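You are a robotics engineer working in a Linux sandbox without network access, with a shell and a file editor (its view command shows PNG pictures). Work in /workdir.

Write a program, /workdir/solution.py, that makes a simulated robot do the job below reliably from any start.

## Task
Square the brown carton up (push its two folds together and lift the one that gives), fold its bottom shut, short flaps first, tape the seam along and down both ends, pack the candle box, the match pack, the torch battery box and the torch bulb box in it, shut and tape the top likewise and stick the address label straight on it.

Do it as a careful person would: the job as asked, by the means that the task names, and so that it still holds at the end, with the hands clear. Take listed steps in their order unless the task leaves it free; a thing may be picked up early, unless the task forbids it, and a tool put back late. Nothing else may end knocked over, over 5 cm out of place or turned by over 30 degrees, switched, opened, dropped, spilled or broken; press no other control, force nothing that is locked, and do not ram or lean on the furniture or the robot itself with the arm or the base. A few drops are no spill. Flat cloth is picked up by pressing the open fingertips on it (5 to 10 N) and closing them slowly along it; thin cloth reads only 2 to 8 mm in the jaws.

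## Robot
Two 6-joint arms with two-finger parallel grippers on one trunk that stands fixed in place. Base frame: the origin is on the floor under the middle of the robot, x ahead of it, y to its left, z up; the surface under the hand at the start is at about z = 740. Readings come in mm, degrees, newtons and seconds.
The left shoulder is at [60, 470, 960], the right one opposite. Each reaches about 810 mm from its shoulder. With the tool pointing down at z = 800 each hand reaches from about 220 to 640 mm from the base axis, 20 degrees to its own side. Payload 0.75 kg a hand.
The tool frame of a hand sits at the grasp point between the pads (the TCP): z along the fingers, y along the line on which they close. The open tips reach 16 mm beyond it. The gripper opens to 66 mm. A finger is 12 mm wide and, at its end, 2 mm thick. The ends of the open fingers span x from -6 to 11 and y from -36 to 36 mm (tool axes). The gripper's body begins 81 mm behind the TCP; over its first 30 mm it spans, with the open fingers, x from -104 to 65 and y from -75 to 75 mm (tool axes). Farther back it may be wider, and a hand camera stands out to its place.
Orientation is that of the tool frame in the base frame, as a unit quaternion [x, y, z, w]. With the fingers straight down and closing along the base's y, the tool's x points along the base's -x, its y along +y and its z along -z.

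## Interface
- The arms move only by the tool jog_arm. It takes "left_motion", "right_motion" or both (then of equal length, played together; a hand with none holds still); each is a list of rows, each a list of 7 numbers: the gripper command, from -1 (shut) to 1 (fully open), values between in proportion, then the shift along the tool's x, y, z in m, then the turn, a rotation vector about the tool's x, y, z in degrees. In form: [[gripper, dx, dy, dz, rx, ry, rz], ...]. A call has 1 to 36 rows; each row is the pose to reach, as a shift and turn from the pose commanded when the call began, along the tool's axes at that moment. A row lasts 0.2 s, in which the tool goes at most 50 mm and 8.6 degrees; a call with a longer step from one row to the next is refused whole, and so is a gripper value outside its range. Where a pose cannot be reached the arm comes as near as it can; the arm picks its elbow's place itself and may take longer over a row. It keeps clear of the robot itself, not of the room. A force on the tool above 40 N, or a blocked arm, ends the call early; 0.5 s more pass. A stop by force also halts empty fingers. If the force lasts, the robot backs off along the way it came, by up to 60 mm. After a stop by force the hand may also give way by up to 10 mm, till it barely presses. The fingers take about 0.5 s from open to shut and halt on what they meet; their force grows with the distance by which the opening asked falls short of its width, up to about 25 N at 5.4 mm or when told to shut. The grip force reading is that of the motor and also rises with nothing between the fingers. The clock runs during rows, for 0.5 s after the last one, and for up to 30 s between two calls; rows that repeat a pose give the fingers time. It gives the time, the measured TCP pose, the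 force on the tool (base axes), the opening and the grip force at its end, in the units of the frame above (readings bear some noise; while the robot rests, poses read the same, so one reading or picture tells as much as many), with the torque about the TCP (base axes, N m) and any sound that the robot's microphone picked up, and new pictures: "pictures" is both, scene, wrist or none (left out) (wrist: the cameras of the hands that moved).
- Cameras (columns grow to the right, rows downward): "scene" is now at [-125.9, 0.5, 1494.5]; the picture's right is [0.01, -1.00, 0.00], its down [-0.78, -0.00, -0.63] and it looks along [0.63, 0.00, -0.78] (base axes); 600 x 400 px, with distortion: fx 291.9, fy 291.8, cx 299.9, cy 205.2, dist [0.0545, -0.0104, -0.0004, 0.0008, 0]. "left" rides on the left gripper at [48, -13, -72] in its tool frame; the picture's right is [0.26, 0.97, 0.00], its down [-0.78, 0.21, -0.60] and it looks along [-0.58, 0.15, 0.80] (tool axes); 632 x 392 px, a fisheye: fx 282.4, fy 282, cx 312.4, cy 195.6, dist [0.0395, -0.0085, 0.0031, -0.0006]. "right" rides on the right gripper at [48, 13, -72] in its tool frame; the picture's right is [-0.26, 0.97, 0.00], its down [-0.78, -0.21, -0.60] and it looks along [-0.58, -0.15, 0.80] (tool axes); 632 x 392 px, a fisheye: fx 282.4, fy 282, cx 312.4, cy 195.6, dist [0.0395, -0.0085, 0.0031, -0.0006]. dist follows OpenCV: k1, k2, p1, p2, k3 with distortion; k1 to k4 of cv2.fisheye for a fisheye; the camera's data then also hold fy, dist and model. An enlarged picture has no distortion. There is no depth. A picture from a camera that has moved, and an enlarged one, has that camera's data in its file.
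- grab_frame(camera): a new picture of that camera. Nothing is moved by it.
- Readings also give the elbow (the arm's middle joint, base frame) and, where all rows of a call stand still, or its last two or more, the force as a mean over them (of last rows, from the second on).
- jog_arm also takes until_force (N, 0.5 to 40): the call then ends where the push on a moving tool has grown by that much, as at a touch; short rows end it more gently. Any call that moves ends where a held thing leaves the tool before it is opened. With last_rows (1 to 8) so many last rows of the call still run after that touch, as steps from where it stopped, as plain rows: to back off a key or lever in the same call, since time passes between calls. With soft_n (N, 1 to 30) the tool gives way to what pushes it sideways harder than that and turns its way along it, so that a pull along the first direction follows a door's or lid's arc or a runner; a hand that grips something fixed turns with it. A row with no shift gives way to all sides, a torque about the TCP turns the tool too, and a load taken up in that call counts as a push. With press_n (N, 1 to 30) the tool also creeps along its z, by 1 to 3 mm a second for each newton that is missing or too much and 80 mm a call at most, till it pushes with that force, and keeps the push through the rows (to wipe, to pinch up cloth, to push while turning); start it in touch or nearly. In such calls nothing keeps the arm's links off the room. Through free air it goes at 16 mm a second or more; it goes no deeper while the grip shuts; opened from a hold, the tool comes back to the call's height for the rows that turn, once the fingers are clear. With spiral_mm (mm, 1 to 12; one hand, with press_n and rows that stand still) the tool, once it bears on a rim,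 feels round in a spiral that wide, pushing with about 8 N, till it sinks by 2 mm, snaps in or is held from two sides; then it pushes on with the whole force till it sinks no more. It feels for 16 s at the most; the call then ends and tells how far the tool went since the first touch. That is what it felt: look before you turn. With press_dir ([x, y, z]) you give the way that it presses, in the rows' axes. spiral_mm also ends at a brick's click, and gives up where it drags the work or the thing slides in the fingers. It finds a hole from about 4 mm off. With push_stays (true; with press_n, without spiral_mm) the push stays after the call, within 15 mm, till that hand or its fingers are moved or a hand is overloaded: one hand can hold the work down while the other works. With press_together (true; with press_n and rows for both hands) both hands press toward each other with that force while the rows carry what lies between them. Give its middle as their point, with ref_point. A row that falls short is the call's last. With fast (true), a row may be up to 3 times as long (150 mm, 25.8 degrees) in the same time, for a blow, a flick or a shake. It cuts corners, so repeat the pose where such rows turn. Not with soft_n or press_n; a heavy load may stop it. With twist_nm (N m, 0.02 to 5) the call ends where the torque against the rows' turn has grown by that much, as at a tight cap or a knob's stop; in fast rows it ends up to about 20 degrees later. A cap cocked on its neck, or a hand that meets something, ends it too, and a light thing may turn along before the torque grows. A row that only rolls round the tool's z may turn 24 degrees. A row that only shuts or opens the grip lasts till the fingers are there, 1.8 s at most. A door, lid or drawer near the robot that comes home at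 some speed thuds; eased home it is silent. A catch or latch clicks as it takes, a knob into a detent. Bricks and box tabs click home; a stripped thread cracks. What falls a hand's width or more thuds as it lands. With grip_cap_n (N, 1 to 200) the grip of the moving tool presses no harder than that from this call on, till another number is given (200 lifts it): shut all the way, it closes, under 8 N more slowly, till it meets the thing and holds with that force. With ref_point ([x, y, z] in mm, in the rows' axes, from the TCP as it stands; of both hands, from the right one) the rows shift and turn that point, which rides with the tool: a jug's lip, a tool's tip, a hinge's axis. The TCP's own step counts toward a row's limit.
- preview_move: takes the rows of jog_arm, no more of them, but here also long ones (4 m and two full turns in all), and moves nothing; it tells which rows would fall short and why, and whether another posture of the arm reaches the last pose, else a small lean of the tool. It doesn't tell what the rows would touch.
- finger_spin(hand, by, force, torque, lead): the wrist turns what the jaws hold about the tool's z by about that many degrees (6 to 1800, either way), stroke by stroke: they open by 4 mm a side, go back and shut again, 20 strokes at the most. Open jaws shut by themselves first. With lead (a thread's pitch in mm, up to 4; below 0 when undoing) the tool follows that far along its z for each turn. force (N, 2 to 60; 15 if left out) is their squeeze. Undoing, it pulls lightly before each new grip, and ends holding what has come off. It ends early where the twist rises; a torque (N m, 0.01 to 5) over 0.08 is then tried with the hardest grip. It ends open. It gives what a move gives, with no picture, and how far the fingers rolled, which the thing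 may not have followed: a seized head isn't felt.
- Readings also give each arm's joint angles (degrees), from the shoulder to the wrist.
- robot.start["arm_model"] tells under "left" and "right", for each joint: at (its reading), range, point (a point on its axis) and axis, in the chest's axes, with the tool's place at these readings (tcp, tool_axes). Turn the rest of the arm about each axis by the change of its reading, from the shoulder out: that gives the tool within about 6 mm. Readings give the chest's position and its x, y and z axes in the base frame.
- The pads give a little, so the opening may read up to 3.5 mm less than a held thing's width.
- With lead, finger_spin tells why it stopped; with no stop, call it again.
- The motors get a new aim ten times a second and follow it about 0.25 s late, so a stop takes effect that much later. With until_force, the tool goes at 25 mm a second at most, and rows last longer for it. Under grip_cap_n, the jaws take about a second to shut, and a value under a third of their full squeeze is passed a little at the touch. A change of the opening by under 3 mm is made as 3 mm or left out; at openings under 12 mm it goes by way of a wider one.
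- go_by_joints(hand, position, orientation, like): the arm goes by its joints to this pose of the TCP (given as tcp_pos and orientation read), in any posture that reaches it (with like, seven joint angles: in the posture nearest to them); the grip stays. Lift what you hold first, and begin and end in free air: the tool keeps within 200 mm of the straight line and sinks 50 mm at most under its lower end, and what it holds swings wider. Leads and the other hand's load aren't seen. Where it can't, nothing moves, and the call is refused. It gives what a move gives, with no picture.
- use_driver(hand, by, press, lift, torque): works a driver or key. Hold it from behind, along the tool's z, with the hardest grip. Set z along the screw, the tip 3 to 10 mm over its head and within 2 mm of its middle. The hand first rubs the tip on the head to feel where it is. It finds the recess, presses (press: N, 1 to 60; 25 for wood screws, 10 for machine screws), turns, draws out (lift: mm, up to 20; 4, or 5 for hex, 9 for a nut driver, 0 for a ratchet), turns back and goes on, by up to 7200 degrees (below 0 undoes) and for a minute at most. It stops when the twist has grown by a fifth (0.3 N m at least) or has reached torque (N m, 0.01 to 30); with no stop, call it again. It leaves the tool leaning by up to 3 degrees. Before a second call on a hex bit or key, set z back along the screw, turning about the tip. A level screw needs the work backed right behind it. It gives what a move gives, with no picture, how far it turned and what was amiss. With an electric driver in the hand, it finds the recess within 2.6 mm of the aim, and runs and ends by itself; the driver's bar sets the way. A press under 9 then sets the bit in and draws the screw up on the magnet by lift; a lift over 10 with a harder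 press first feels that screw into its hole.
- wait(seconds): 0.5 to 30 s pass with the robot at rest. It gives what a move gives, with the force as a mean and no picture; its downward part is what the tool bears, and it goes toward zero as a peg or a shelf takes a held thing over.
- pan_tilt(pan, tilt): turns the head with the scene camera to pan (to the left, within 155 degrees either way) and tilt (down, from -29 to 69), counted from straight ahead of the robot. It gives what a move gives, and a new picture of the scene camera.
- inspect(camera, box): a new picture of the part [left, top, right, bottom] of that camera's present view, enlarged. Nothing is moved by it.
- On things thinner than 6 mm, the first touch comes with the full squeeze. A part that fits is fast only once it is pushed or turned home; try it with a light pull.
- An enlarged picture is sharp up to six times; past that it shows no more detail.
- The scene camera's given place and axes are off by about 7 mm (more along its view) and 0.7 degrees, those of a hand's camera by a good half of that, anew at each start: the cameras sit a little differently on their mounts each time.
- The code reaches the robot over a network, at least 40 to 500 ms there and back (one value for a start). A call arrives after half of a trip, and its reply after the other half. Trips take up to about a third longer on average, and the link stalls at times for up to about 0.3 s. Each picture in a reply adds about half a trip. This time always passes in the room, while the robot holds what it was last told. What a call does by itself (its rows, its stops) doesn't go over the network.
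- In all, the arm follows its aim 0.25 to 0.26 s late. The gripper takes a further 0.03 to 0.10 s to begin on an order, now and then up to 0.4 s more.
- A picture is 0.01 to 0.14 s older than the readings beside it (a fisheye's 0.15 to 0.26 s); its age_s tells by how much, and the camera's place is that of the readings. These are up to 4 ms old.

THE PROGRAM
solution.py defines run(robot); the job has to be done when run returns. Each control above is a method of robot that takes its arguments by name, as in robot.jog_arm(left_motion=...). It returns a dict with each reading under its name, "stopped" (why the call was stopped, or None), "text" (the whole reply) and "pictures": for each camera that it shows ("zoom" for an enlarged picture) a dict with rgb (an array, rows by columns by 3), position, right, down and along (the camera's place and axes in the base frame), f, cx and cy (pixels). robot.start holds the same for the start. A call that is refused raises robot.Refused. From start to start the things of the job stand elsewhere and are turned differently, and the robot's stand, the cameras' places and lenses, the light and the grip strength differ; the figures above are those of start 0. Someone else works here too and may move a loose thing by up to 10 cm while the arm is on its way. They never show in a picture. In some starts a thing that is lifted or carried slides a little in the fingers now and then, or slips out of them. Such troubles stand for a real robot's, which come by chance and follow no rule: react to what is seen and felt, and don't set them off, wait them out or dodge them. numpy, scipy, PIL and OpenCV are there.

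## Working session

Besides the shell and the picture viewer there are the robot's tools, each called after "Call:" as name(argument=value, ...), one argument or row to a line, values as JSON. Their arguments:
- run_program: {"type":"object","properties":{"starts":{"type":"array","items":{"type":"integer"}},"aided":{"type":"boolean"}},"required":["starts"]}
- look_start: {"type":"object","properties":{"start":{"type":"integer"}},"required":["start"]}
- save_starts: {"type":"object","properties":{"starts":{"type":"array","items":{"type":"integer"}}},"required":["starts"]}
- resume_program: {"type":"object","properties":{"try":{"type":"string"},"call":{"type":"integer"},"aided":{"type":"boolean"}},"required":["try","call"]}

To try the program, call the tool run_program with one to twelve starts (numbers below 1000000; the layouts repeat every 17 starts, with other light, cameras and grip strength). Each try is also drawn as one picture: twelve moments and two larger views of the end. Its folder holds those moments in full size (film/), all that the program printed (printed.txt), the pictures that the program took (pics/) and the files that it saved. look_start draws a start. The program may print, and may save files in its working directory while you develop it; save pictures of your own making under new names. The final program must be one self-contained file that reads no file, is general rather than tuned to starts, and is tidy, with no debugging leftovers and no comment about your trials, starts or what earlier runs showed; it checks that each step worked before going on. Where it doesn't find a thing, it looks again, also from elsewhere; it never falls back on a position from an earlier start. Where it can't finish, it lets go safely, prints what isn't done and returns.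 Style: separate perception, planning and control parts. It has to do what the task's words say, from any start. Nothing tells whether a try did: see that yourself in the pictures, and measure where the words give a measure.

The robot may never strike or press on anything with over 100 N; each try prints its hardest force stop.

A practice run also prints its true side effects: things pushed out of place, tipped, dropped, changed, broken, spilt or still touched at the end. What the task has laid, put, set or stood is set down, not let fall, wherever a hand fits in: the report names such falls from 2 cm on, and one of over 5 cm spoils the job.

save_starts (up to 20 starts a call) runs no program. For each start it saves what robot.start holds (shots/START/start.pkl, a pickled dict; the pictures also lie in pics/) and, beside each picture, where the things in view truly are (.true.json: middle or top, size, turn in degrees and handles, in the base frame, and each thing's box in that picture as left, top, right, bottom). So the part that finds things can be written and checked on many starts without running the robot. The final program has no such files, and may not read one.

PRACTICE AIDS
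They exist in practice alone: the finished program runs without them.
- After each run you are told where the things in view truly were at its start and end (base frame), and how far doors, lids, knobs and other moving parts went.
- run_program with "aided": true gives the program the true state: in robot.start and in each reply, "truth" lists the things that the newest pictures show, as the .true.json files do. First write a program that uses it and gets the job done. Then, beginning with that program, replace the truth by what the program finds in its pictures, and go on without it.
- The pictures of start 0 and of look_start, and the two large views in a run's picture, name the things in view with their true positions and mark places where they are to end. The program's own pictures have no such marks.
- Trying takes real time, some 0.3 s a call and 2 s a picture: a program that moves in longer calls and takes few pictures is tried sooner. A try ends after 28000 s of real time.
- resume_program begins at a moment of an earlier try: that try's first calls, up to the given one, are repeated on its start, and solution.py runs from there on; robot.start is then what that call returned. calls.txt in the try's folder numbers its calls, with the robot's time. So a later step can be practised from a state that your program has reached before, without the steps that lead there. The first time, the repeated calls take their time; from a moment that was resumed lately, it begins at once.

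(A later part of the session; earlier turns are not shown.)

```bash
cd /workdir && cat src/39_boxes.py
```

```text
# ------------------------------------------------------------ the job's steps

class Job:
    """The robot, and where the things were last seen."""

    def __init__(self, control):
        self.control = control
        control.park(control.right, control.left)
        self.eyes = Eyes(control)
        self.eyes.calibrate()
        self.gun, self.label = self.see(GunModel()), self.see(LabelModel())
        self.site = Site(self.eyes.table_top(), Block(Frame(self.label.at(0, 14), self.label.yaw), (122, 146, 76))); log('gun', ii(self.gun.centre), self.gun.yaw)
        for name in BOXES:
            self.see_box(name)
        self.carton, self.opening = None, 2.        # how far the walls of the lying carton stand up
        self.height, self.flaps = None, None        # of the standing carton: its upper creases and flaps
        self.length, self.taped = TUBE, False       # from end to end, and whether tape holds the upper long flaps
        self.lower_layer, self.labelled = 0, False  # how high the packed boxes reach that others are laid on
        self.gun_home, self.gun_aside = self.gun, np.zeros(3)
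        self.travel_height, self.hold = 900, GunHold()

    def see(self, model, expected=None, busy=()):
        values = self.eyes.find(model, expected and (*expected.centre[:2], expected.yaw), busy)
        return Frame(values, values[2])

    def see_box(self, name):
        """Finds a box, also if it has tipped onto its side."""
        known = self.site.boxes.get(name)
        as_before = known.size if known else BOXES[name]
        for size in as_before, as_before[::-1]:
            with suppress(Failed):
                self.site.boxes[name] = Block(self.see(BoxModel(name, size, self.gun), known and known.frame), size)
                return self.site.boxes[name]
        raise Failed(f'the {name} was not found')

    def see_lying(self, model):
        values = self.eyes.find(model, self.carton and (*self.carton.centre[:2], self.carton.yaw, self.opening, 0))
        self.carton, self.opening = Frame(values, values[2]), values[3]
        return self.carton

    def see_standing(self, held=False, **flaps):
        """Looks at the standing carton; flaps names those that have been bent since, with their angles."""
        carton = self.carton
        self.flaps.update(flaps)
        locked = self.height < BOTTOM_UP - 20 or self.flaps['right'] > 15       # a folded flap keeps it square
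        model = StandingModel(self.height, [1 if locked else 5] + [10 if angle < 70 else 1 for angle in self.flaps.values()])
        model.most_stray += .2 * self.labelled
        skew = np.clip(carton.skew, -2, 2) if locked else carton.skew
        busy = (self.control.left, self.control.right) if held else ()
        values = self.eyes.find(model, (*carton.centre[:2], carton.yaw, skew, *self.flaps.values(), 0), busy)
        self.carton, self.flaps = Frame(values, *values[2:4]), dict(zip(WALLS, values[4:8]))
        return self.carton

    def see_fallen_gun(self):
        """Finds the gun; returns whether it lies the right way up, which the place of its roller tells."""
        self.gun = self.see(FallenGunModel(), self.gun, [self.control.left])
        roller = [Block(Frame(self.gun.at(*ROLLER_ON_GUN), 0), (14, 14, 50)).corners(10)]
        view = self.eyes.look(roller, 40); log('roller', FallenGunModel().outside(view)[view.cover(roller) > 0].mean())
        return FallenGunModel().outside(view)[view.cover(roller) > 0].sum() < .6 * view.cover(roller).sum()

    def see_hold(self):
        """Looks how the gun sits in the right hand."""
        model = HeldGunModel(self.control.right.pose)
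        view = self.eyes.look(model.shape(self.hold.values), 50)
        values = measure(view, model, [vec(*self.hold.values) + (0, 0, lean) for lean in (0, -8, 8)])
        if values is None:
            raise Failed('the gun does not sit well in the hand')
        self.hold = GunHold(*values)

    def see_held_label(self, expected):
        """Looks how the label hangs from the left jaws, which should hold it at this frame's middle; None if it does not."""
        model = HeldLabelModel(self.control.left.point()[2] - TABLE)
        values = vec(*expected.centre[:2], expected.yaw, 27)
        values = measure(self.eyes.look(model.shape(values), 45), model, [values + (0, 0, turn, 0) for turn in (0, -12, 12)])
        return None if values is None else Frame(values, values[2])

    def bare_share(self, side=None):
        """How much of the tape's way over the top, or down the wall of a side, is bare. A hand looks at the right wall."""
        top, carton = self.height + 2, self.carton
        ends = [carton.at(s, 0, top) for s in (108, -108)]
        if side:
            ends = [carton.at(WALLS[side][0] * HALF_LONG, 0, top - depth) for depth in (10, 42)]
        view = self.eyes.look_by_hand(self.control.right) if side == 'right' else self.eyes.look(ends, 40)
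        bare, in_sight = tape_gaps(view, *ends, carton.e2); log('gaps', side, bare, in_sight); shot(view, ends)
        return bare


def holds(arm, box):
    return box.size[0] - 6 < arm.width < box.size[0] + 4


def take_box(job, name, grasp):
    """Picks a box up unless it has been moved while the hand was on its way; returns whether it is held."""
    control, arm, before = job.control, getattr(job.control, grasp.side), job.site.boxes[name]
    control.park(control.other(arm))
    control.travel(arm, shifted(grasp.taking(before), Z * 70), job.travel_height, 1)
    box = job.see_box(name)
    if not box.frame.is_near(before.frame, 10, 8):
        return False
    control.travel(arm, shifted(grasp.taking(box), Z * 70), job.travel_height, 1)
    control.reach({arm: [shifted(grasp.taking(box), Z * 35)]}, within=1.5, speed=15)
    if not control.move({arm: [grasp.taking(box)]}, speed=8, free=False) and arm.error()[2] < 6:
        control.move({arm: [(*grasp.taking(box), -1), drawn_in(arm.side, grasp.holding(box))]},
                     speed=4, turn=3, free=False, pause=6, grip_cap_n=BOX_GRIP)
        arms('took ' + name, arm)
        if holds(arm, box):
            return True
        if holds(arm, Block(box.frame, box.size[::-1])):        # it lies on its side
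            job.site.boxes[name] = Block(box.frame, box.size[::-1])
    control.grip(arm, 1)
    control.lift_off(arm, Z * 70)
    control.park(arm)
    job.see_box(name)
    return False


def lower(control, arm, pose, height):
    """Takes a hand down from a height to a pose; returns whether nothing was in its way."""
    if not control.approach({arm: [shifted(pose, Z * min(60, height - pose[0][2]))]}, within=1.5, speed=15):
        return False
    control.move({arm: [shifted(pose, Z * 15)]}, speed=10, free=False)
    control.move({arm: [pose]}, speed=5, free=False, pause=1); arms('set', arm)
    return arm.pose[0][2] < pose[0][2] + 14


def carry(job, arm, box, pose, height, else_back=True):
    """Brings the held box over a pose at this height and sets it down there; returns whether it arrived."""
    control, start = job.control, arm.goal
    cut = control.move({arm: arm.way_over(pose, height)}, speed=22)
    arrived = not cut and holds(arm, box) and lower(control, arm, pose, height) and holds(arm, box)
    if else_back and not arrived and holds(arm, box):
        carry(job, arm, box, start, height, False)
        return False
    control.grip(arm, min(1, (box.size[0] + 7) / 33 - 1))
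    control.move({arm: [shifted(arm.goal, Z * 45)]}, speed=10, free=False)
    return arrived


def transfer(job, name, grasp, place):
    """Tries to move a box to another place on the table."""
    site, arm = job.site, getattr(job.control, grasp.side)
    if not take_box(job, name, grasp):
        return
    box, there = site.boxes[name], Block(place, site.boxes[name].size)
    way = [Block(box.frame.towards(place, k), (box.size[1], box.size[1], 1)) for k in np.linspace(0, 1, 9)]
    height = 95 if any(site.feeder.gap(step) < 0 for step in way) else 55
    pose = shifted(grasp.holding(there), Z * 1)
    site.boxes[name] = there
    if not carry(job, arm, box, pose, pose[0][2] + height):
        job.control.park(arm)
        job.see_box(name)


def drag_box(job, name):
    """Slides a box with the fingertips to where a hand may take it."""
    control, (side, lean, shift) = job.control, job.site.plan_drag(name)
    arm, box = getattr(control, side), job.site.boxes[name]
    pose = dragging(side, lean, box, shift)
    control.park(control.other(arm))
    control.travel(arm, shifted(pose, Z * 40), job.travel_height, -1)
    if job.see_box(name).frame.is_near(box.frame, 10, 20) and not control.is_parked(arm):
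        control.reach({arm: [shifted(pose, Z * (10 if lean == STEEP else 25))]})
        if lean == STEEP:
            control.press(arm, 9)
            control.shift(arm, shift, speed=8, free=False); arms('drag', arm)
        else:
            control.move({arm: [pose, shifted(pose, shift + 15 * unit(shift))]}, speed=8, free=False); arms('push %d %s' % (lean, ii(shift)), arm)
        control.lift_off(arm, Z * 80 - 5 * unit(shift))
        job.site.boxes[name] = Block(Frame(box.frame.centre + shift, box.frame.yaw), box.size)
        job.see_box(name)


def move_aside(job, names):
    """Moves one of these boxes, if one can be moved; a grasp at the utmost reach is the last resort."""
    site, plans = job.site, {}
    for name in names:
        plans[name] = site.plan_clearing(name)
        if plans[name] and not plans[name][0].short:
            return transfer(job, name, *plans[name])
    for name in names:
        if name not in site.at_relay() and site.plan_drag(name):
            return drag_box(job, name)
    for name in filter(plans.get, names):
        return transfer(job, name, *plans[name])
    raise Failed(f'the {names[0]} cannot be moved out of the way')


def clear_work_place(job):
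    """Moves the boxes that lie where the carton will be handled."""
    for _ in range(14):
        names = job.site.in_the_way()
        if not names:
            return job.control.park(job.control.right, job.control.left)
        move_aside(job, sorted(names, key=lambda name: -job.site.boxes[name].frame.centre[1]))
    raise Failed('the work place could not be cleared')


def put_in(job, name, grasp):
    """Tries to lower a box into the carton with the right hand; returns whether it is in."""
    control, arm, (s, t, _) = job.control, job.control.right, PACKING[name]
    if not take_box(job, name, grasp):
        return False
    carton, box = job.see_standing(held=True), job.site.boxes[name]
    place = Frame(carton.at(s, t), carton.yaw + 90 - 90 * grasp.end)
    support = FLOOR + (0 if name in LOWER_LAYER else job.lower_layer)
    pose = shifted(grasp.holding(Block(place, box.size)), Z * (support + 3))
    arrived = carry(job, arm, box, pose, TABLE + UPRIGHT + FLAP + 50)
    over_place = np.linalg.norm((arm.pose[0] - pose[0])[:2]) < 30
    control.park(arm, height=990); peek(carton.at(0, 0, 60), 45); log(name, ii(carton.local(vec(*RB.truth[name]['centre']))), RB.truth[name]['yaw'] - carton.yaw, RB.truth[name]['tilt']) if name in RB.truth else 0
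    try:
        return arrived or Block(carton, (2 * HALF_LONG, 2 * HALF_WIDE, UPRIGHT)).gap(job.see_box(name)) < -15
    except Failed:
        if over_place:      # it left the fingers between the walls, which hide it
            return True
        raise


def pack_box(job, name):
    """The left hand brings a box within reach of the right one, which packs it."""
    site = job.site
    for _ in range(10):
        site.carton = job.carton
        if site.plan_packing(name):
            if put_in(job, name, site.plan_packing(name)):
                height = site.boxes.pop(name).size[2]
                if name in LOWER_LAYER:
                    job.lower_layer = max(job.lower_layer, height)
                return
        elif site.plan_relay(name):
            transfer(job, name, *site.plan_relay(name))
        else:
            move_aside(job, [name])
    raise Failed(f'the {name} did not get into the carton')


def pack(job):
    for name in sorted(PACKING, key=lambda name: (name not in LOWER_LAYER, name not in job.site.at_relay())):
        if name in job.site.boxes:
            pack_box(job, name)
```

```bash
cd /workdir && python3 tapes.py 129 85 86 87 88 89 90 && cp m.png m0.png && python3 tapes.py 129 91 93 94 95 96 && cp m.png m1.png; cat tapes.py; cat src/32_fit.py; cat src/35_eyes.py
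```

```text
85 [72, 109] [1022.  939.]
86 [79, 117] [1021.  939.]
87 [69, 108] [1020.  941.]
88 [70, 110] [1022.  939.]
89 [71, 110] [1021.  939.]
90 [74, 112] [1018.  939.]
91 [72, 112] [1020.  942.]
93 [72, 109] [1017.  940.]
94 [74, 114] [1022.  939.]
95 [67, 105] [1017.  939.]
96 [71, 108] [1022.  940.]
exec(open('k.py').read())
import json,sys
run=sys.argv[1]; ims=[]
for s in sys.argv[2:]:
    fs=sorted(glob.glob('runs/%s_start%s/pics/*zoom.json'%(run,s)),key=lambda f:int(f.split('/')[-1].split('_')[0])); P=[json.load(open(f)) for f in fs]
    hand=[i for i,p in enumerate(P) if p['position'][2]<1300]
    z=[P[i]['position'][2] for i in hand]; print(s,hand,np.round(z))
    b=[i for i in hand if P[i]['position'][2]>min(z)+40] or hand; t=hand[-1]
    def back(i):   # the last two looks at the carton before the gun is laid down
        j=max(k for k in range(i) if P[k]['position'][2]>1300 and (np.array(P[k]['along'])*P[k]['f']+np.array(P[k]['right'])*(300-P[k]['cx'])+np.array(P[k]['down'])*(200-P[k]['cy']))[1]/P[k]['f']>-.36)
        return [j-1,j,i]
    for k in back(b[-1])+back(t)+[len(fs)-1]:
        im=cv2.resize(cv2.imread(fs[k].replace('.json','.png')),(600,400))[...,::-1].copy(); im=np.uint8(np.clip(im*(170/np.percentile(im,97)),0,255))
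        if k==back(b[-1])[0]: cv2.putText(im,s,(5,50),0,1.8,(255,255,255),3)
        ims.append(im)
mont(ims,7,.38)


# ------------------------------------------------ perception: fitting shapes

TABLE_TINT = vec(-.22, -.24)        # log(red / green), log(blue / green) of the table in white light
TINTS = {'blue': ((-9, -.3), (.12, 9)), 'green': ((-9, -.45), (-9, -.3)), 'red': ((.75, 9), (-.9, .4)),
         'yellow': ((-.05, .4), (-9, -1.1)), 'pale yellow': ((-.1, .15), (-9, -.72)), 'orange': ((.28, .75), (-9, -.8))}


class Camera:
    """The head camera as a picture's data give it, put right by the error of its mount."""

    def __init__(self, picture, mount):
        self.data = {name: value for name, value in picture.items() if name != 'rgb'}
        self.focus, self.middle = picture['f'], vec(picture['cx'], picture['cy'])
        self.place(mount)

    def place(self, mount):
        """The mount's error is a turn and a shift in the camera's own axes."""
        axes = np.column_stack([self.data[name] for name in ('right', 'down', 'along')])
        self.origin = self.data['position'] + axes @ mount[3:]
        self.axes = axes @ Rotation.from_rotvec(mount[:3], degrees=True).as_matrix()

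    def project(self, points):
        d = (points - self.origin) @ self.axes
        flat = d[..., :2] / d[..., 2:]
        if 'dist' in self.data:
            square = (flat ** 2).sum(axis=-1, keepdims=True).clip(max=2)
            flat = flat * (1 + self.data['dist'][0] * square + self.data['dist'][1] * square ** 2)
        return self.middle + self.focus * flat

    def on_level(self, pixels, height):
        """The points at a height above the table that pixels of an enlarged picture show."""
        rays = np.insert((pixels - self.middle) / self.focus, 2, 1, axis=-1) @ self.axes.T
        return self.origin + rays * (TABLE + height - self.origin[2]) / rays[..., 2:]

    def pixels_per_mm(self, point):
        return self.focus / ((point - self.origin) @ self.axes[:, 2])


class View(Camera):
    """An enlarged picture, freed of its colour cast."""

    def __init__(self, picture, mount, white, table=None):
        super().__init__(picture, mount)
        self.rgb = (cv2.GaussianBlur(np.float32(picture['rgb']), (0, 0), .9) + 1) / np.float32(white)
        self.red, self.blue = (np.log(self.rgb[..., channel] / self.rgb[..., 1]) for channel in (0, 2))
        self.light = self.rgb.max(axis=2)               # 1 on the table
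        self.colourful = self.light - self.rgb.min(axis=2)
        self.floor = np.zeros(self.light.shape, bool)   # it may be as brown as card
        if table is not None:
            self.floor = self.cover([np.array([(x, y, TABLE + z) for x, y in table for z in (0, 280)])]) == 0

    def tinted(self, red, blue):
        return (red[0] < self.red) & (self.red < red[1]) & (blue[0] < self.blue) & (self.blue < blue[1])

    def colour_of_light(self):
        """For a picture that still has its colour cast: what the table tells of it."""
        table = self.tinted((-.45, .06), (-.55, 0)) & (self.red + self.blue < -.28) & (self.light > 45)
        if table.mean() < .03:
            raise Failed('the table is not in sight')
        return np.median(self.rgb[table], axis=0) / np.exp(np.insert(TABLE_TINT, 1, 0))

    def coloured(self, *names):
        return np.any([self.tinted(*TINTS[name]) for name in names], axis=0) & (self.colourful > .13)

    def table(self):
        return self.tinted((-.38, -.05), (-.42, -.12)) & (self.colourful > .05)

    def card(self):
        return self.tinted((.02, .5), (-.8, -.24)) & (self.red + self.blue < 0) & (self.colourful > .1) & ~self.floor

    def tape(self):
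        return (self.red - self.blue > .98) & (self.red > .3) & (self.colourful > .1)

    def white(self):
        return self.tinted((-.12, .12), (-.22, .15)) & (self.light > .85)

    def pale(self):
        """Paper and the room's wall."""
        return self.tinted((-.12, .22), (-.3, .15)) & (self.light > .6)

    def grey(self):
        """The robot and the label feeder."""
        return (self.colourful < .1) & (self.light < .85)

    def cover(self, bodies):
        """The pixels that convex bodies, each given by its corners, cover."""
        mask = np.zeros(self.light.shape, np.uint8)
        for body in bodies:
            cv2.fillConvexPoly(mask, cv2.convexHull(np.int32(self.project(body) * 16)), 1, shift=4)
        return mask

    def outline(self, bodies, spacing=4):
        """Points of the bodies' joint outline, as weights of their corners, and the outward normals there."""
        corners = self.project(np.vstack(bodies))
        weights, normals, first, single = [], [], 0, np.eye(len(corners))
        for body in bodies:
            hull = cv2.convexHull(np.float32(corners[first:first + len(body)]), returnPoints=False)[:, 0] + first
            first += len(body)
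            for a, b in zip(hull, np.roll(hull, -1)):
                edge = corners[b] - corners[a]
                count = int(np.linalg.norm(edge) / spacing + .7)
                shares = (np.arange(count) + .5) / max(count, 1)
                weights += list(np.outer(1 - shares, single[a]) + np.outer(shares, single[b]))
                normals += [unit((edge[1], -edge[0]))] * count if count else []
        weights, normals = np.array(weights), np.array(normals)
        free = across(1 - self.cover(bodies), weights @ corners, normals, vec(2, 5)).min(axis=1) > .9
        return weights[free], normals[free]


def across(image, pixels, normals, steps):
    """The image's values along short lines through these pixels."""
    at = np.float32(pixels[:, None] + normals[:, None] * steps[:, None])
    return cv2.remap(np.float32(image), at[..., 0], at[..., 1], cv2.INTER_LINEAR)


class Fit:
    """Fits a shape, a function from numbers to convex bodies, to a picture. Of its pixels some show the
    thing's colours (inside), some what can only lie behind it (outside); the rest may hide it."""

    def __init__(self, view, shape, inside, outside):
        self.view, self.shape = view, shape
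        self.inside, self.outside = np.float32(inside), np.float32(outside & ~inside)

    def slide(self, values, weight=1):
        """The shift in pixels at which the shape covers the thing best, and how many pixels speak for it.
        Those of the thing's own colours count with this weight."""
        mask = self.view.cover(self.shape(values))
        wider = cv2.dilate(mask, np.ones((13, 13)))
        left, top, width, height = cv2.boundingRect(wider)
        if not width:
            return np.zeros(2), -np.inf
        body, rim = (np.float32(part)[top:top + height, left:left + width] for part in (mask, wider - mask))
        score = sum(cv2.matchTemplate(np.pad(image, 60), stencil, cv2.TM_CCORR)
                    for image, stencil in ((self.inside, weight * body - rim), (self.outside, rim / weight ** 2 - body)))
        _, best, _, corner = cv2.minMaxLoc(score)
        return vec(*corner) - 60 - (left, top), best

    def edges(self, pixels, normals, reach):
        """How far along each normal the thing's edge lies, and whether there is one."""
        steps = np.arange(-reach - 4, reach + 5.)
        inner, outer = (cv2.blur(across(image, pixels, normals, steps), (3, 1)) for image in (self.inside, self.outside))
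        strength = inner[:, 2:-6] * outer[:, 6:-2]
        best = np.argmax(strength * (1 - .3 * abs(steps[4:-4]) / reach), axis=1)
        near = strength ** 4 * (abs(np.arange(strength.shape[1]) - best[:, None]) <= 2) + 1e-12
        return near @ steps[4:-4] / near.sum(axis=1), strength.max(axis=1) > .35

    def refine(self, values, spread, reaches=(24, 24, 12, 12, 6, 4)):
        """Draws the outline onto the edges; spread tells how far each number may be off."""
        start = values = vec(*values)
        spread = vec(*spread)
        corners = lambda at: self.view.project(np.vstack(self.shape(at)))
        for reach in reaches:
            weights, normals = self.view.outline(self.shape(values))
            if not len(normals):
                break
            here = corners(values)
            gaps, found = self.edges(weights @ here, normals, reach)
            slopes = np.column_stack([((weights @ (corners(values + nudge) - here)) * normals).sum(axis=1) * 100
                                      for nudge in np.diag(spread) / 100])
            step = np.zeros(len(values))
            for _ in range(4):
                trust = found / (1 + ((gaps - slopes @ step) / (reach / 3)) ** 2) / 20
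                step = np.linalg.solve(slopes.T * trust @ slopes + np.eye(len(step)),
                                       slopes.T @ (trust * gaps) + (start - values) / spread)
            values = values + step * spread
        return values

    def quality(self, values):
        """How much of the outline lies on an edge, counting at least a third of it however much is hidden,
        and the share of the shape that shows its background."""
        bodies = self.shape(values)
        weights, normals = self.view.outline(bodies)
        if not len(normals):
            return 0., 1.
        pixels = weights @ self.view.project(np.vstack(bodies))
        gaps, found = self.edges(pixels, normals, 5)
        found &= abs(gaps) < 3.5
        in_sight = found | (across(self.inside + self.outside, pixels, normals, vec(-4, 4)).min(axis=1) > .9)
        return found.mean() / max(in_sight.mean(), 1 / 3), self.outside[self.view.cover(bodies) > 0].mean()


# -------------------------------------------------------- perception: looking

HEAD_TURNS = (-12, 52), (12, 46), (-36, 46)     # pan and tilt: the usual one, and others to look again from
TABLE_TOP = np.array(list(product((215, 680), (-860, 400), (TABLE,))))

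# x, y, z and tilt of poses in which the head camera sees the fingertips and every joint turns a good deal.
SHOWN = {'left': ((420, 260, 885, -130, 20, 0), (330, 240, 935, -113, 75, -45), (265, 150, 1050, -150, 55, 0),
                  (250, 170, 1060, -95, 70, 0), (390, -60, 900, -115, 30, 0), (250, -103, 916, -141, 40, 0),
                  (250, -200, 915, -107, 55, 0), (258, -190, 1050, -110, 75, 0)),
         'right': ((420, -480, 896, 140, 30, 0), (390, -500, 912, 75, 40, 0), (240, -430, 1040, 85, 60, 0),
                   (266, -245, 1047, 150, 40, 0), (420, -250, 900, 120, 25, 0), (280, -142, 925, 90, 40, -45),
                   (259, 59, 902, 127, 40, 0), (250, -20, 1060, 120, 75, -45))}


class Eyes:
    """Finds things with the head camera."""

    def __init__(self, control):
        self.control, self.mount, self.white, self.table = control, np.zeros(6), np.ones(3), None
        self.sightings = []
        self.turn(*HEAD_TURNS[0])
        self.white = self.look([TABLE_TOP], 0).colour_of_light()

    def turn(self, pan, tilt):
        self.wide = Camera(self.control.call('pan_tilt', pan=pan, tilt=tilt)['pictures']['scene'], self.mount)

    def look(self, bodies, margin):
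        """An enlarged picture of these bodies with so many millimetres round them."""
        points = np.vstack(bodies)
        pixels, size = self.wide.project(points), vec(600, 400)
        extent = np.ptp(pixels, axis=0) + 2 * margin * self.wide.pixels_per_mm(points.mean(axis=0))
        half = size / 2 * np.clip((extent / size).max(), 1 / 6, 1)
        middle = np.clip((pixels.min(axis=0) + pixels.max(axis=0)) / 2, half, size - half)
        box = [int(round(x)) for x in (*(middle - half), *(middle + half))]
        return View(self.control.robot.inspect(camera='scene', box=box)['pictures']['zoom'], self.mount, self.white, self.table)

    def look_by_hand(self, arm):
        """The middle of a hand camera's view, placed by where the hand truly is."""
        picture = dict(self.control.robot.inspect(camera=arm.side, box=[121, 50, 511, 310])['pictures']['zoom'])
        R = arm.pose[1] @ arm.reading[1].T
        picture['position'] = arm.pose[0] + R @ (picture['position'] - arm.reading[0])
        picture.update({axis: R @ picture[axis] for axis in ('right', 'down', 'along')})
        return View(picture, np.zeros(6), View(picture, np.zeros(6), np.ones(3)).colour_of_light())

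    def calibrate(self):
        """Shows the camera each hand in a number of poses, so that arms and camera come to agree."""
        for arm in self.control.left, self.control.right:
            for shown in SHOWN[arm.side]:
                path = [(*pose, 1) for pose in arm.swing((vec(*shown[:3]), tilt(*shown[3:])))]
                self.control.go({arm: path}, speed=45, turn=8, pause=1)
                view = self.look(finger_ends(arm.pose), 50)
                self.sightings += [(view, arm.side, arm.q, *tip) for tip in find_fingertips(view, arm.pose).items()]
            self.control.park(arm)
        self.adjust({})

    def adjust(self, on_table):
        """Corrects camera and arms. The camera tells heights poorly; {arm: point of its tool} that touch the table help."""
        touches = [(arm.side, arm.q - arm.offsets, point) for arm, point in on_table.items()
                   if abs(arm.point(point)[2] - TABLE) < 12]
        self.mount, offsets, misses = solve_calibration(self.sightings, touches)
        self.wide.place(self.mount)
        log('calibration', len(misses), np.median(misses).round(2), misses.max().round(1), self.mount, offsets['left'], offsets['right'])
        for arm in self.control.left, self.control.right:
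            if sum(miss < 2.5 for miss, sighting in zip(misses, self.sightings) if sighting[1] == arm.side) < 7:
                raise Failed(f'the {arm.side} fingertips were not seen well enough')
            arm.correct(offsets[arm.side])

    def table_top(self):
        """The outline of the table, as far as it is seen."""
        view = self.look([TABLE_TOP], 0)
        top = cv2.morphologyEx(np.uint8(view.table() & (view.light > .6)), cv2.MORPH_OPEN, np.ones((5, 5)))
        _, parts, sizes, _ = cv2.connectedComponentsWithStats(top)
        large = (sizes[parts, cv2.CC_STAT_AREA] > top.sum() / 10) & (top > 0)
        self.table = np.float32(view.on_level(cv2.convexHull(cv2.findNonZero(np.uint8(large)))[:, 0], 0)[:, :2])
        return self.table

    def check(self, model, expected):
        """The numbers of a thing that should be about as expected but may have been moved; None if it is not seen."""
        view = self.look(model.shape(expected), 45)
        values = measure(view, model, [vec(*expected), *search(view, model, expected, (0, -8, 8))[:1]])
        return self.around(model, expected, 150, range(-40, 41, 10)) if values is None else values

    def around(self, model, values, margin, turns):
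        values = search(self.look(model.shape(values), margin), model, values, turns)[0]
        view = self.look(model.shape(values), 45)
        return measure(view, model, search(view, model, values, turns)[:3])

    def find(self, model, expected=None, busy=()):
        """Finds a thing: where it is expected, then all over the table with the head turned and
        the hands that are not busy aside."""
        values = None if expected is None else self.check(model, expected)
        start = model.usual if expected is None else expected
        turns = range(-model.period // 2, model.period // 2, 10)
        for index, head in enumerate(HEAD_TURNS):
            if values is not None:
                break
            self.control.park(*[arm for arm in (self.control.right, self.control.left) if arm not in busy])
            if index:
                self.turn(*head)
            values = self.around(model, search(self.look([TABLE_TOP], 0), model, start, turns)[0], 90, turns)
            if index:
                self.turn(*HEAD_TURNS[0])
        if values is None:
            raise Failed(f'the {model.name} was not found')
        values[2] = start[2] + wrap(values[2] - start[2], model.period)
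        return values
```

```bash
cd /workdir && sed -n 1,110p src/34_models.py; cat src/38_plan.py; cat t34.py
```

```text
# ------------------------------------------------- perception: what is sought

def closed(mask, size=5):
    return cv2.morphologyEx(np.uint8(mask), cv2.MORPH_CLOSE, np.ones((size, size))) > 0


def opened(mask, size):
    return ~closed(~mask, size)


class Model:
    """How a thing looks. Its numbers are x, y, yaw and then those of its parts that move."""
    period, usual = 180, (400, 0, -80)      # the turn after which it looks the same; where a search sets out
    spread = 15, 15, 10
    least_outline, most_stray = .65, .09

    def mark(self, view):
        """Pixels of a colour that tells it from other things."""
        return self.inside(view)

    def outside(self, view):
        return view.table()


class BoxModel(Model):
    COLOURS = {'candle box': ('blue',), 'torch bulb box': ('green',),
               'match pack': ('yellow', 'pale yellow', 'orange', 'red'), 'torch battery box': ('red',)}
    least_outline, most_stray = .6, .18     # white in the shade looks like the table

    def __init__(self, name, size, gun):
        self.name, self.size, self.gun = name, size, gun

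    def shape(self, values):
        return [Block(Frame(values, values[2]), self.size).corners()]

    def mark(self, view):
        gun = view.cover([Block(self.gun, (340, 160, 65)).corners()])
        return closed(view.coloured(self.COLOURS[self.name][0])) & (gun == 0)

    def inside(self, view):
        dull = view.card() & ~opened(view.card(), 21) & (self.name == 'match pack')     # yellow seen edge on
        return closed(view.coloured(*self.COLOURS[self.name]) | view.white() & ~self.outside(view) | opened(dull, 3), 13)

    def outside(self, view):
        return view.table() | opened(view.card(), 21) | opened(view.pale(), 75)


class GunModel(Model):
    name, period, usual = 'tape gun', 360, (450, -600, 0)
    least_outline = .38         # the loose tape and the bracket break the outline

    def shape(self, values):
        gun = Frame(values, values[2])
        return [gun.at(*ROLLER_ON_GUN) + body @ rot(Z, gun.yaw).T for body in (TAPE_ROLL, GUN_HANDLE)]

    def inside(self, view):
        return closed(view.coloured('red', 'orange'))


class FallenGunModel(GunModel):
    """The gun anywhere on the table, also over its edge; its red parts tell it from tape on the carton."""
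    least_outline = .5

    def mark(self, view):
        return view.coloured('red')

    def outside(self, view):
        return view.table() | view.pale()


class HeldGunModel(GunModel):
    """The gun in a hand that has this pose; its numbers are those of a GunHold."""
    spread, least_outline, most_stray = (12, 8, 8), .5, .2

    def __init__(self, pose):
        self.pose = pose

    def shape(self, values):
        hold = GunHold(*values)
        return [self.pose[0] + (body - hold.place) @ hold.axes @ self.pose[1].T for body in (TAPE_ROLL, TAPE_BAND, GUN_HANDLE)]

    def inside(self, view):
        return closed(view.tape() | (view.red > .5), 7)

    def outside(self, view):
        return view.table() | view.white() | view.card() & (view.red - view.blue < .7)


class LabelModel(Model):
    name, usual = 'address label', (540, 100, -85)

    def __init__(self, height=LABEL[2]):
        self.height = height

    def shape(self, values):
        return [Block(Frame(values, values[2]), (*LABEL[:2], self.height)).corners(self.height - .1)]

    def inside(self, view):
        return closed(view.white())

    def outside(self, view):
        return (view.grey() if self.height == LABEL[2] else view.card() | view.tape() | view.table()) & ~closed(view.white(), 15)


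class HeldLabelModel(LabelModel):
    """The label in the jaws. Its numbers are where they hold it, its yaw and how far it droops at its middle."""
    spread, least_outline = (6, 6, 10, 5), .5


# ------------------------------------------------------------------ planning

FINGERS = [(x, y * (35 + (16 - z) / 4), z) for x in (-8, 12) for y in (-1, 1) for z in (16, -4, -30, -55)]
PALM = [*product((-22, 22), (-75, -38, 0, 38, 75), (-81, -111)), *product((-104, -65), (-24, 24), (-81, -135)),
        *product((40, 65), (-30, 30), (-62, -111)), *product((-35, 35), (-35, 35), (-150, -200))]
OPEN_HAND, SHUT_HAND = np.array(FINGERS + PALM, float), np.array(PALM + [(0, -40, -50), (0, 40, -50)], float)
STEEP = 22      # up to this lean the fingertips' pads grip what they rest on


def freedom(side, pose):
    """Degrees or millimetres that a pose leaves to the arm's limits."""
    return min(margin(postures(side, pose)[0]) - 6, ARM_REACH - stretch(side, pose), stretch(side, pose) - 215)


def clearance(side, pose, blocks, hand=OPEN_HAND):
    """How far the hand and the forearm stay from these blocks and from the robot's base plate."""
    wrist = pose[0] - HAND * pose[1][:, 2]
    q = postures(side, pose)[0] * MIRROR[side]
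    forearm = rot(Z, q[0]) @ rot(Y, q[1] + q[2]) @ Z
    points = np.vstack([pose[0] + hand @ pose[1].T,
                        [wrist - k * forearm - 28 * Z for k in range(0, 301, 40)]])
    return min(block.distance(points) for block in [BASE_PLATE, *blocks])


class Grasp:
    """A way to take a box from above by its long sides. The hand leans along the box towards one end;
    for more reach it may be turned or canted against the box, which the closing jaws then set straight,
    and for the utmost it leans far and grips short of the middle."""
    LEANS, FAR_LEANS = (12, 0, 22, 32, 42), (46, 50)

    def __init__(self, side, end, lean, roll=0, turn=0, cant=0):
        self.side, self.end, self.lean, self.roll, self.turn, self.cant = side, end, lean, roll, turn, cant
        self.short = 2.5 * max(0, lean - max(self.LEANS))

    def holding(self, box, turn=0, cant=0):
        R = tilt(box.frame.yaw + 90 * self.end + turn, self.lean) @ rot(X, cant) @ rot(Z, self.roll)
        return by_tip(box.frame.at(0, -self.end * self.short, box.size[2] - 22 + self.short / 4), R, (2.5, 0, 14))

    def taking(self, box):
        return self.holding(box, self.turn, self.cant)

    def cost(self):
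        return abs(self.lean - 12) / 2 + abs(self.turn) + 2 * abs(self.cant) + self.roll / 30 + 7 * self.short

    def fits(self, box):
        return box.size[0] / cos(self.turn) + 14 * sin(abs(self.turn)) + 20 * sin(abs(self.cant)) < 59

    def is_free(self, pose, blocks, room):
        return (all(freedom(self.side, shifted(pose, Z * up)) > -self.short / 3.6 for up in (0, 70))
                and clearance(self.side, pose, blocks) > room)


def grasps(side, far=False):
    leans, rolls = (Grasp.FAR_LEANS, (0,)) if far else (Grasp.LEANS, (0, 180))
    choices = product((1, -1), leans, rolls, (0, -11, 11, -22, 22, -32, 32), (0, -12, 12))
    return sorted((Grasp(side, *choice) for choice in choices), key=Grasp.cost)


def plan_transfer(side, box, places, blocks):
    """The plainest grasp that takes a box to one of these places, and that place; or None."""
    for far, room in product((False, True), (10, 3)):
        for grasp in grasps(side, far):
            if grasp.fits(box) and grasp.is_free(grasp.taking(box), blocks, room):
                for place in places:
                    if grasp.is_free(grasp.holding(Block(place, box.size)), blocks, room):
                        return grasp, place
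    return None


def plan_gun_slide(gun, place, blocks):
    """The longest part of a fallen gun's way to its place that one grasp of its handle allows: [(gun, hand's pose)]."""
    def step(grasp, share):
        now = gun.towards(Frame(place.centre, gun.yaw + wrap(place.yaw - gun.yaw)), share)
        pose = grasp.holding(Block(Frame(now.at(-40, -18.5), now.yaw - 90), (22, 134, 42)), cant=grasp.cant)
        return grasp.is_free(pose, [Block(Frame(now.at(38, 8.5), now.yaw), (100, 100, 56)), *blocks], 3) and (now, pose)

    return max((list(takewhile(bool, (step(grasp, share) for share in np.linspace(0, 1, 13))))
                for grasp in grasps('right') if not grasp.turn), key=len)


def room_at_fold(blank, gun):
    """How far the open right fingers stay from the gun when they stand at the flat carton's right fold."""
    fingers = np.array([blank.at(s, t) for s in (280, 320, 362) for t in (-14, 14)])
    roll = np.linalg.norm(fingers - gun.at(38, 8.5), axis=1).min() - 54
    return min(roll, Block(Frame(gun.at(0, -35), gun.yaw), (310, 58, 50)).distance(fingers))


def stopping(blank, height):
    """The left hand as it stops the flat carton's left fold."""
    return by_tip(blank.at(-124, 0, height), tilt(blank.yaw, 38, -90))


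def can_be_taken(box, blocks):
    return any(grasp.fits(box) and grasp.is_free(grasp.taking(box), blocks, 12)
               for side in SHOULDER for grasp in grasps(side) if grasp.cost() < 30)


def dragging(side, lean, box, shift):
    """The pose in which the shut fingers slide a box. Steep ones rest on its top; others would slip, and get behind it."""
    point = box.frame.at(0, 0, box.size[2]) - 8 * unit(shift)
    if lean > STEEP:
        point -= (box.size[1] / 2 + 12) * unit(shift) + 14 * Z
    return by_tip(point, tilt(azimuth(point - SHOULDER[side]), lean))


# Across the middle of the carton, clear of the short flaps' sweep and staggered so that no finger comes
# between two boxes: s, t, the hand's lean.
PACKING = {'torch bulb box': (-32, 37, 15), 'candle box': (26, -15, 6),
           'match pack': (8, -35, 2), 'torch battery box': (-3, 39, 15)}
LOWER_LAYER = 'torch bulb box', 'candle box'
FLOOR = 7       # the top of the bottom flaps


class Site:
    """Where on the table the work is done, and what stands about."""

    def __init__(self, table, feeder):
        self.table, self.feeder, self.boxes, self.carton = table, feeder, {}, None
        edge = next((x for x in range(200, 340) if self.on_table([(x, -300), (x, 80)], 0)), None)
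        if edge is None:
            raise Failed('the table is out of reach')
        # Both hands reach the standing carton here, and the gun can pass over it.
        self.work = Frame((max(355, edge + 95), -190), -43)
        self.edge = edge
        # Here the left hand leaves a box for the right one, pointing to the right shoulder.
        yaw = -np.degrees(np.arcsin((max(268, edge + 28) - SHOULDER['right'][0]) / 585))
        line = Frame(SHOULDER['right'], yaw)
        self.relay = {name: Frame(line.at(0, 578 + 170 * sin(lean)), yaw) for name, (*_, lean) in PACKING.items()}
        self.zones = {'relay': Block(Frame(line.at(0, 598), yaw), (110, 138, 200)),
                      'work': Block(Frame((self.work.centre[0] + 10, -190), 0), (420, 380, 200))}

    def on_table(self, points, margin):
        return all(cv2.pointPolygonTest(self.table, (float(p[0]), float(p[1])), True) > margin for p in points)

    def room_for_hands(self, blank, gun):
        """How far the hands at the flat carton's folds stay from the gun and, as the left one yields, from the feeder."""
        yielded = shifted(stopping(blank, 3), vec(18, 12, 0))
        return min(room_at_fold(blank, gun), self.feeder.distance(yielded[0] + SHUT_HAND @ yielded[1].T) + 8)

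    def blank_place(self, blank, gun):
        """The nearest place at which both hands reach the folds of the flat carton and have room there."""
        def cost(place):
            way = np.linalg.norm(place.centre - blank.centre) + 3 * abs(place.yaw - blank.yaw)
            return way + 3 * max(0, abs(place.centre[1] + 217) - 12) + 10 * max(0, 28 - self.room_for_hands(place, gun))

        xs = np.linspace(max(340, self.edge + 65), max(365, self.edge + 75), 3)
        return min((Frame((x, y), yaw) for x, y, yaw in product(xs, range(-240, -155, 12), range(-92, -79, 3))), key=cost)

    def blocks(self, *but):
        boxes = [box for name, box in self.boxes.items() if name not in but]
        return [self.feeder, *boxes, *(self.carton_blocks() if self.carton else [])]

    def carton_blocks(self):
        frame = self.carton or self.work
        return [Block(frame, (240, 170, UPRIGHT + FLAP)), Block(frame, (234, 280, 165))]

    def at_relay(self):
        return [name for name, box in self.boxes.items() if box.frame.is_near(self.relay[name], 15, 181)]

    def relay_places(self, name, turns):
        return [Frame(self.relay[name].centre, self.relay[name].yaw + turn + half) for turn in turns for half in (0, 180)]

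    def parking_places(self, name):
        """Free places for a box on the left, the farthest left first, with the box about in line with the left arm."""
        box, blocks, places = self.boxes[name], self.blocks(name), []
        for grid, room in (20, 27), (10, 14):
            for y, x, turn in product(range(380, 59, -grid), range(260, 561, grid), (0, -30, 30, 60, 90)):
                place = Block(Frame((x, y), azimuth(vec(x, y, 0) - SHOULDER['left']) + 90 + turn), box.size)
                if (self.on_table(place.corners(), 12) and all(place.gap(zone) > 9 for zone in self.zones.values())
                        and all(place.gap(block) > room for block in blocks)):
                    places += [place.frame, Frame((x, y), place.frame.yaw + 180)]
                    if len(places) > 24:
                        break
            if places:
                break
        return places

    def plan_relay(self, name):
        return plan_transfer('left', self.boxes[name], self.relay_places(name, (0, -10, 10)),
                             self.blocks(name, *self.at_relay()) + self.carton_blocks())

    def plan_packing(self, name):
        box, options = self.boxes[name], [Grasp('right', end, PACKING[name][2]) for end in (1, -1)]
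        return next((grasp for grasp in options if grasp.is_free(grasp.taking(box), self.blocks(name), 0)), None)

    def in_the_way(self):
        """The boxes that lie in a zone or that the standing carton would shut in; one may wait at the relay."""
        waiting = self.at_relay()
        names = [name for name, box in self.boxes.items()
                 if any(box.gap(zone) < 0 for use, zone in self.zones.items() if use != 'relay' or name not in waiting)]
        names = names or [name for name in self.boxes if not self.plan_relay(name) or self.plan_relay(name)[0].short]
        return names + [name for name in waiting if names or name not in LOWER_LAYER]

    def plan_clearing(self, name):
        """Takes a box to the left, or with the right hand to where the left one gets it."""
        box, blocks = self.boxes[name], self.blocks(name)
        plans = [(plan_transfer('left', box, self.parking_places(name), blocks), 0)]
        if not self.at_relay() and all(self.zones['relay'].gap(block) > 0 for block in blocks):
            plans.append((plan_transfer('right', box, self.relay_places(name, (0, -20, 20, -45, 45, 90)), blocks), 20))
        plans = [(plan[0].cost() + detour, index, plan) for index, (plan, detour) in enumerate(plans) if plan]
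        return min(plans)[2] if plans else None

    def plan_drag(self, name):
        """Slides a box that no hand can take to where one can, lengthwise so that it does not tip.
        Returns the side and lean of the hand that does it and the shift, or None."""
        box, blocks = self.boxes[name], self.blocks(name)
        for length, turn in product((45, 70, 100, 140), (90, -90, 70, -70, 110, -110, 55, -55, 125, -125)):
            shift = heading(box.frame.yaw + turn) * length
            way = [Block(Frame(box.frame.centre + shift * k, box.frame.yaw), box.size) for k in np.linspace(0, 1, 7)]
            if (way[-1].frame.centre[0] > max(560, box.frame.centre[0]) or not self.on_table(way[-1].corners(), 10)
                    or any(step.gap(block) < min(10, box.gap(block)) for step, block in product(way, blocks))
                    or not can_be_taken(way[-1], blocks)):
                continue
            for lean, side in product((STEEP, 35, 44, 52), SHOULDER):
                if all(freedom(side, shifted(pose, Z * 30)) > 0 and clearance(side, pose, blocks, SHUT_HAND) > 5
                       for pose in (dragging(side, lean, step, shift) for step in way)):
                    return side, lean, shift
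        return None
exec(open('st.py').read())
from multiprocessing import Pool
cv2.setNumThreads(1)
S=pickle.load(open('boxset.pkl','rb')); jobs={}
def lies(name):
    w,l,h=BOXES[name]; return (w,l,h),(h,l,w),(w,h,l)
def scores(v,name,gun,t):
    out=[]
    for size in lies(name):
        m=BoxModel(name,size,gun); fit=Fit(v,m.shape,m.inside(v),m.outside(v)); mark=m.mark(v)
        for tr in search(v,m,t,range(-90,90,10))[:3]:
            r=fit.refine(tr,m.spread); out.append((*fit.quality(r),mark[v.cover(m.shape(r))>0].sum(),*r))
    out=np.array(out); sc=out[:,0]-3*out[:,1]+2*out[:,2]/out[:,2].max()
    k=sc.reshape(3,3).argmax(1)+[0,3,6]
    return sc[k],out[k]
def one(a):
    run,n,f,name,t=a
    if run not in jobs: jobs[run]=state(run,'surveyed')
    job=jobs[run]; sc,o=scores(pic(f,job),name,job.gun,t)
    return run,n,name,sc,o
if __name__=='__main__':
    print(len(S))
    R=Pool(4).map(one,S[::2],8)
    for name in BOXES:
        d=np.array([r[3][0]-r[3][1:] for r in R if r[2]==name]); print(name,len(d),np.percentile(d,(0,5,25,50),axis=0).T.round(2).tolist())
    for r in R:
        if r[3][0]-r[3][1:].max()<.1: print(r[:3],r[3].round(2).tolist(),r[4][:,:2].round(2).tolist())
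```

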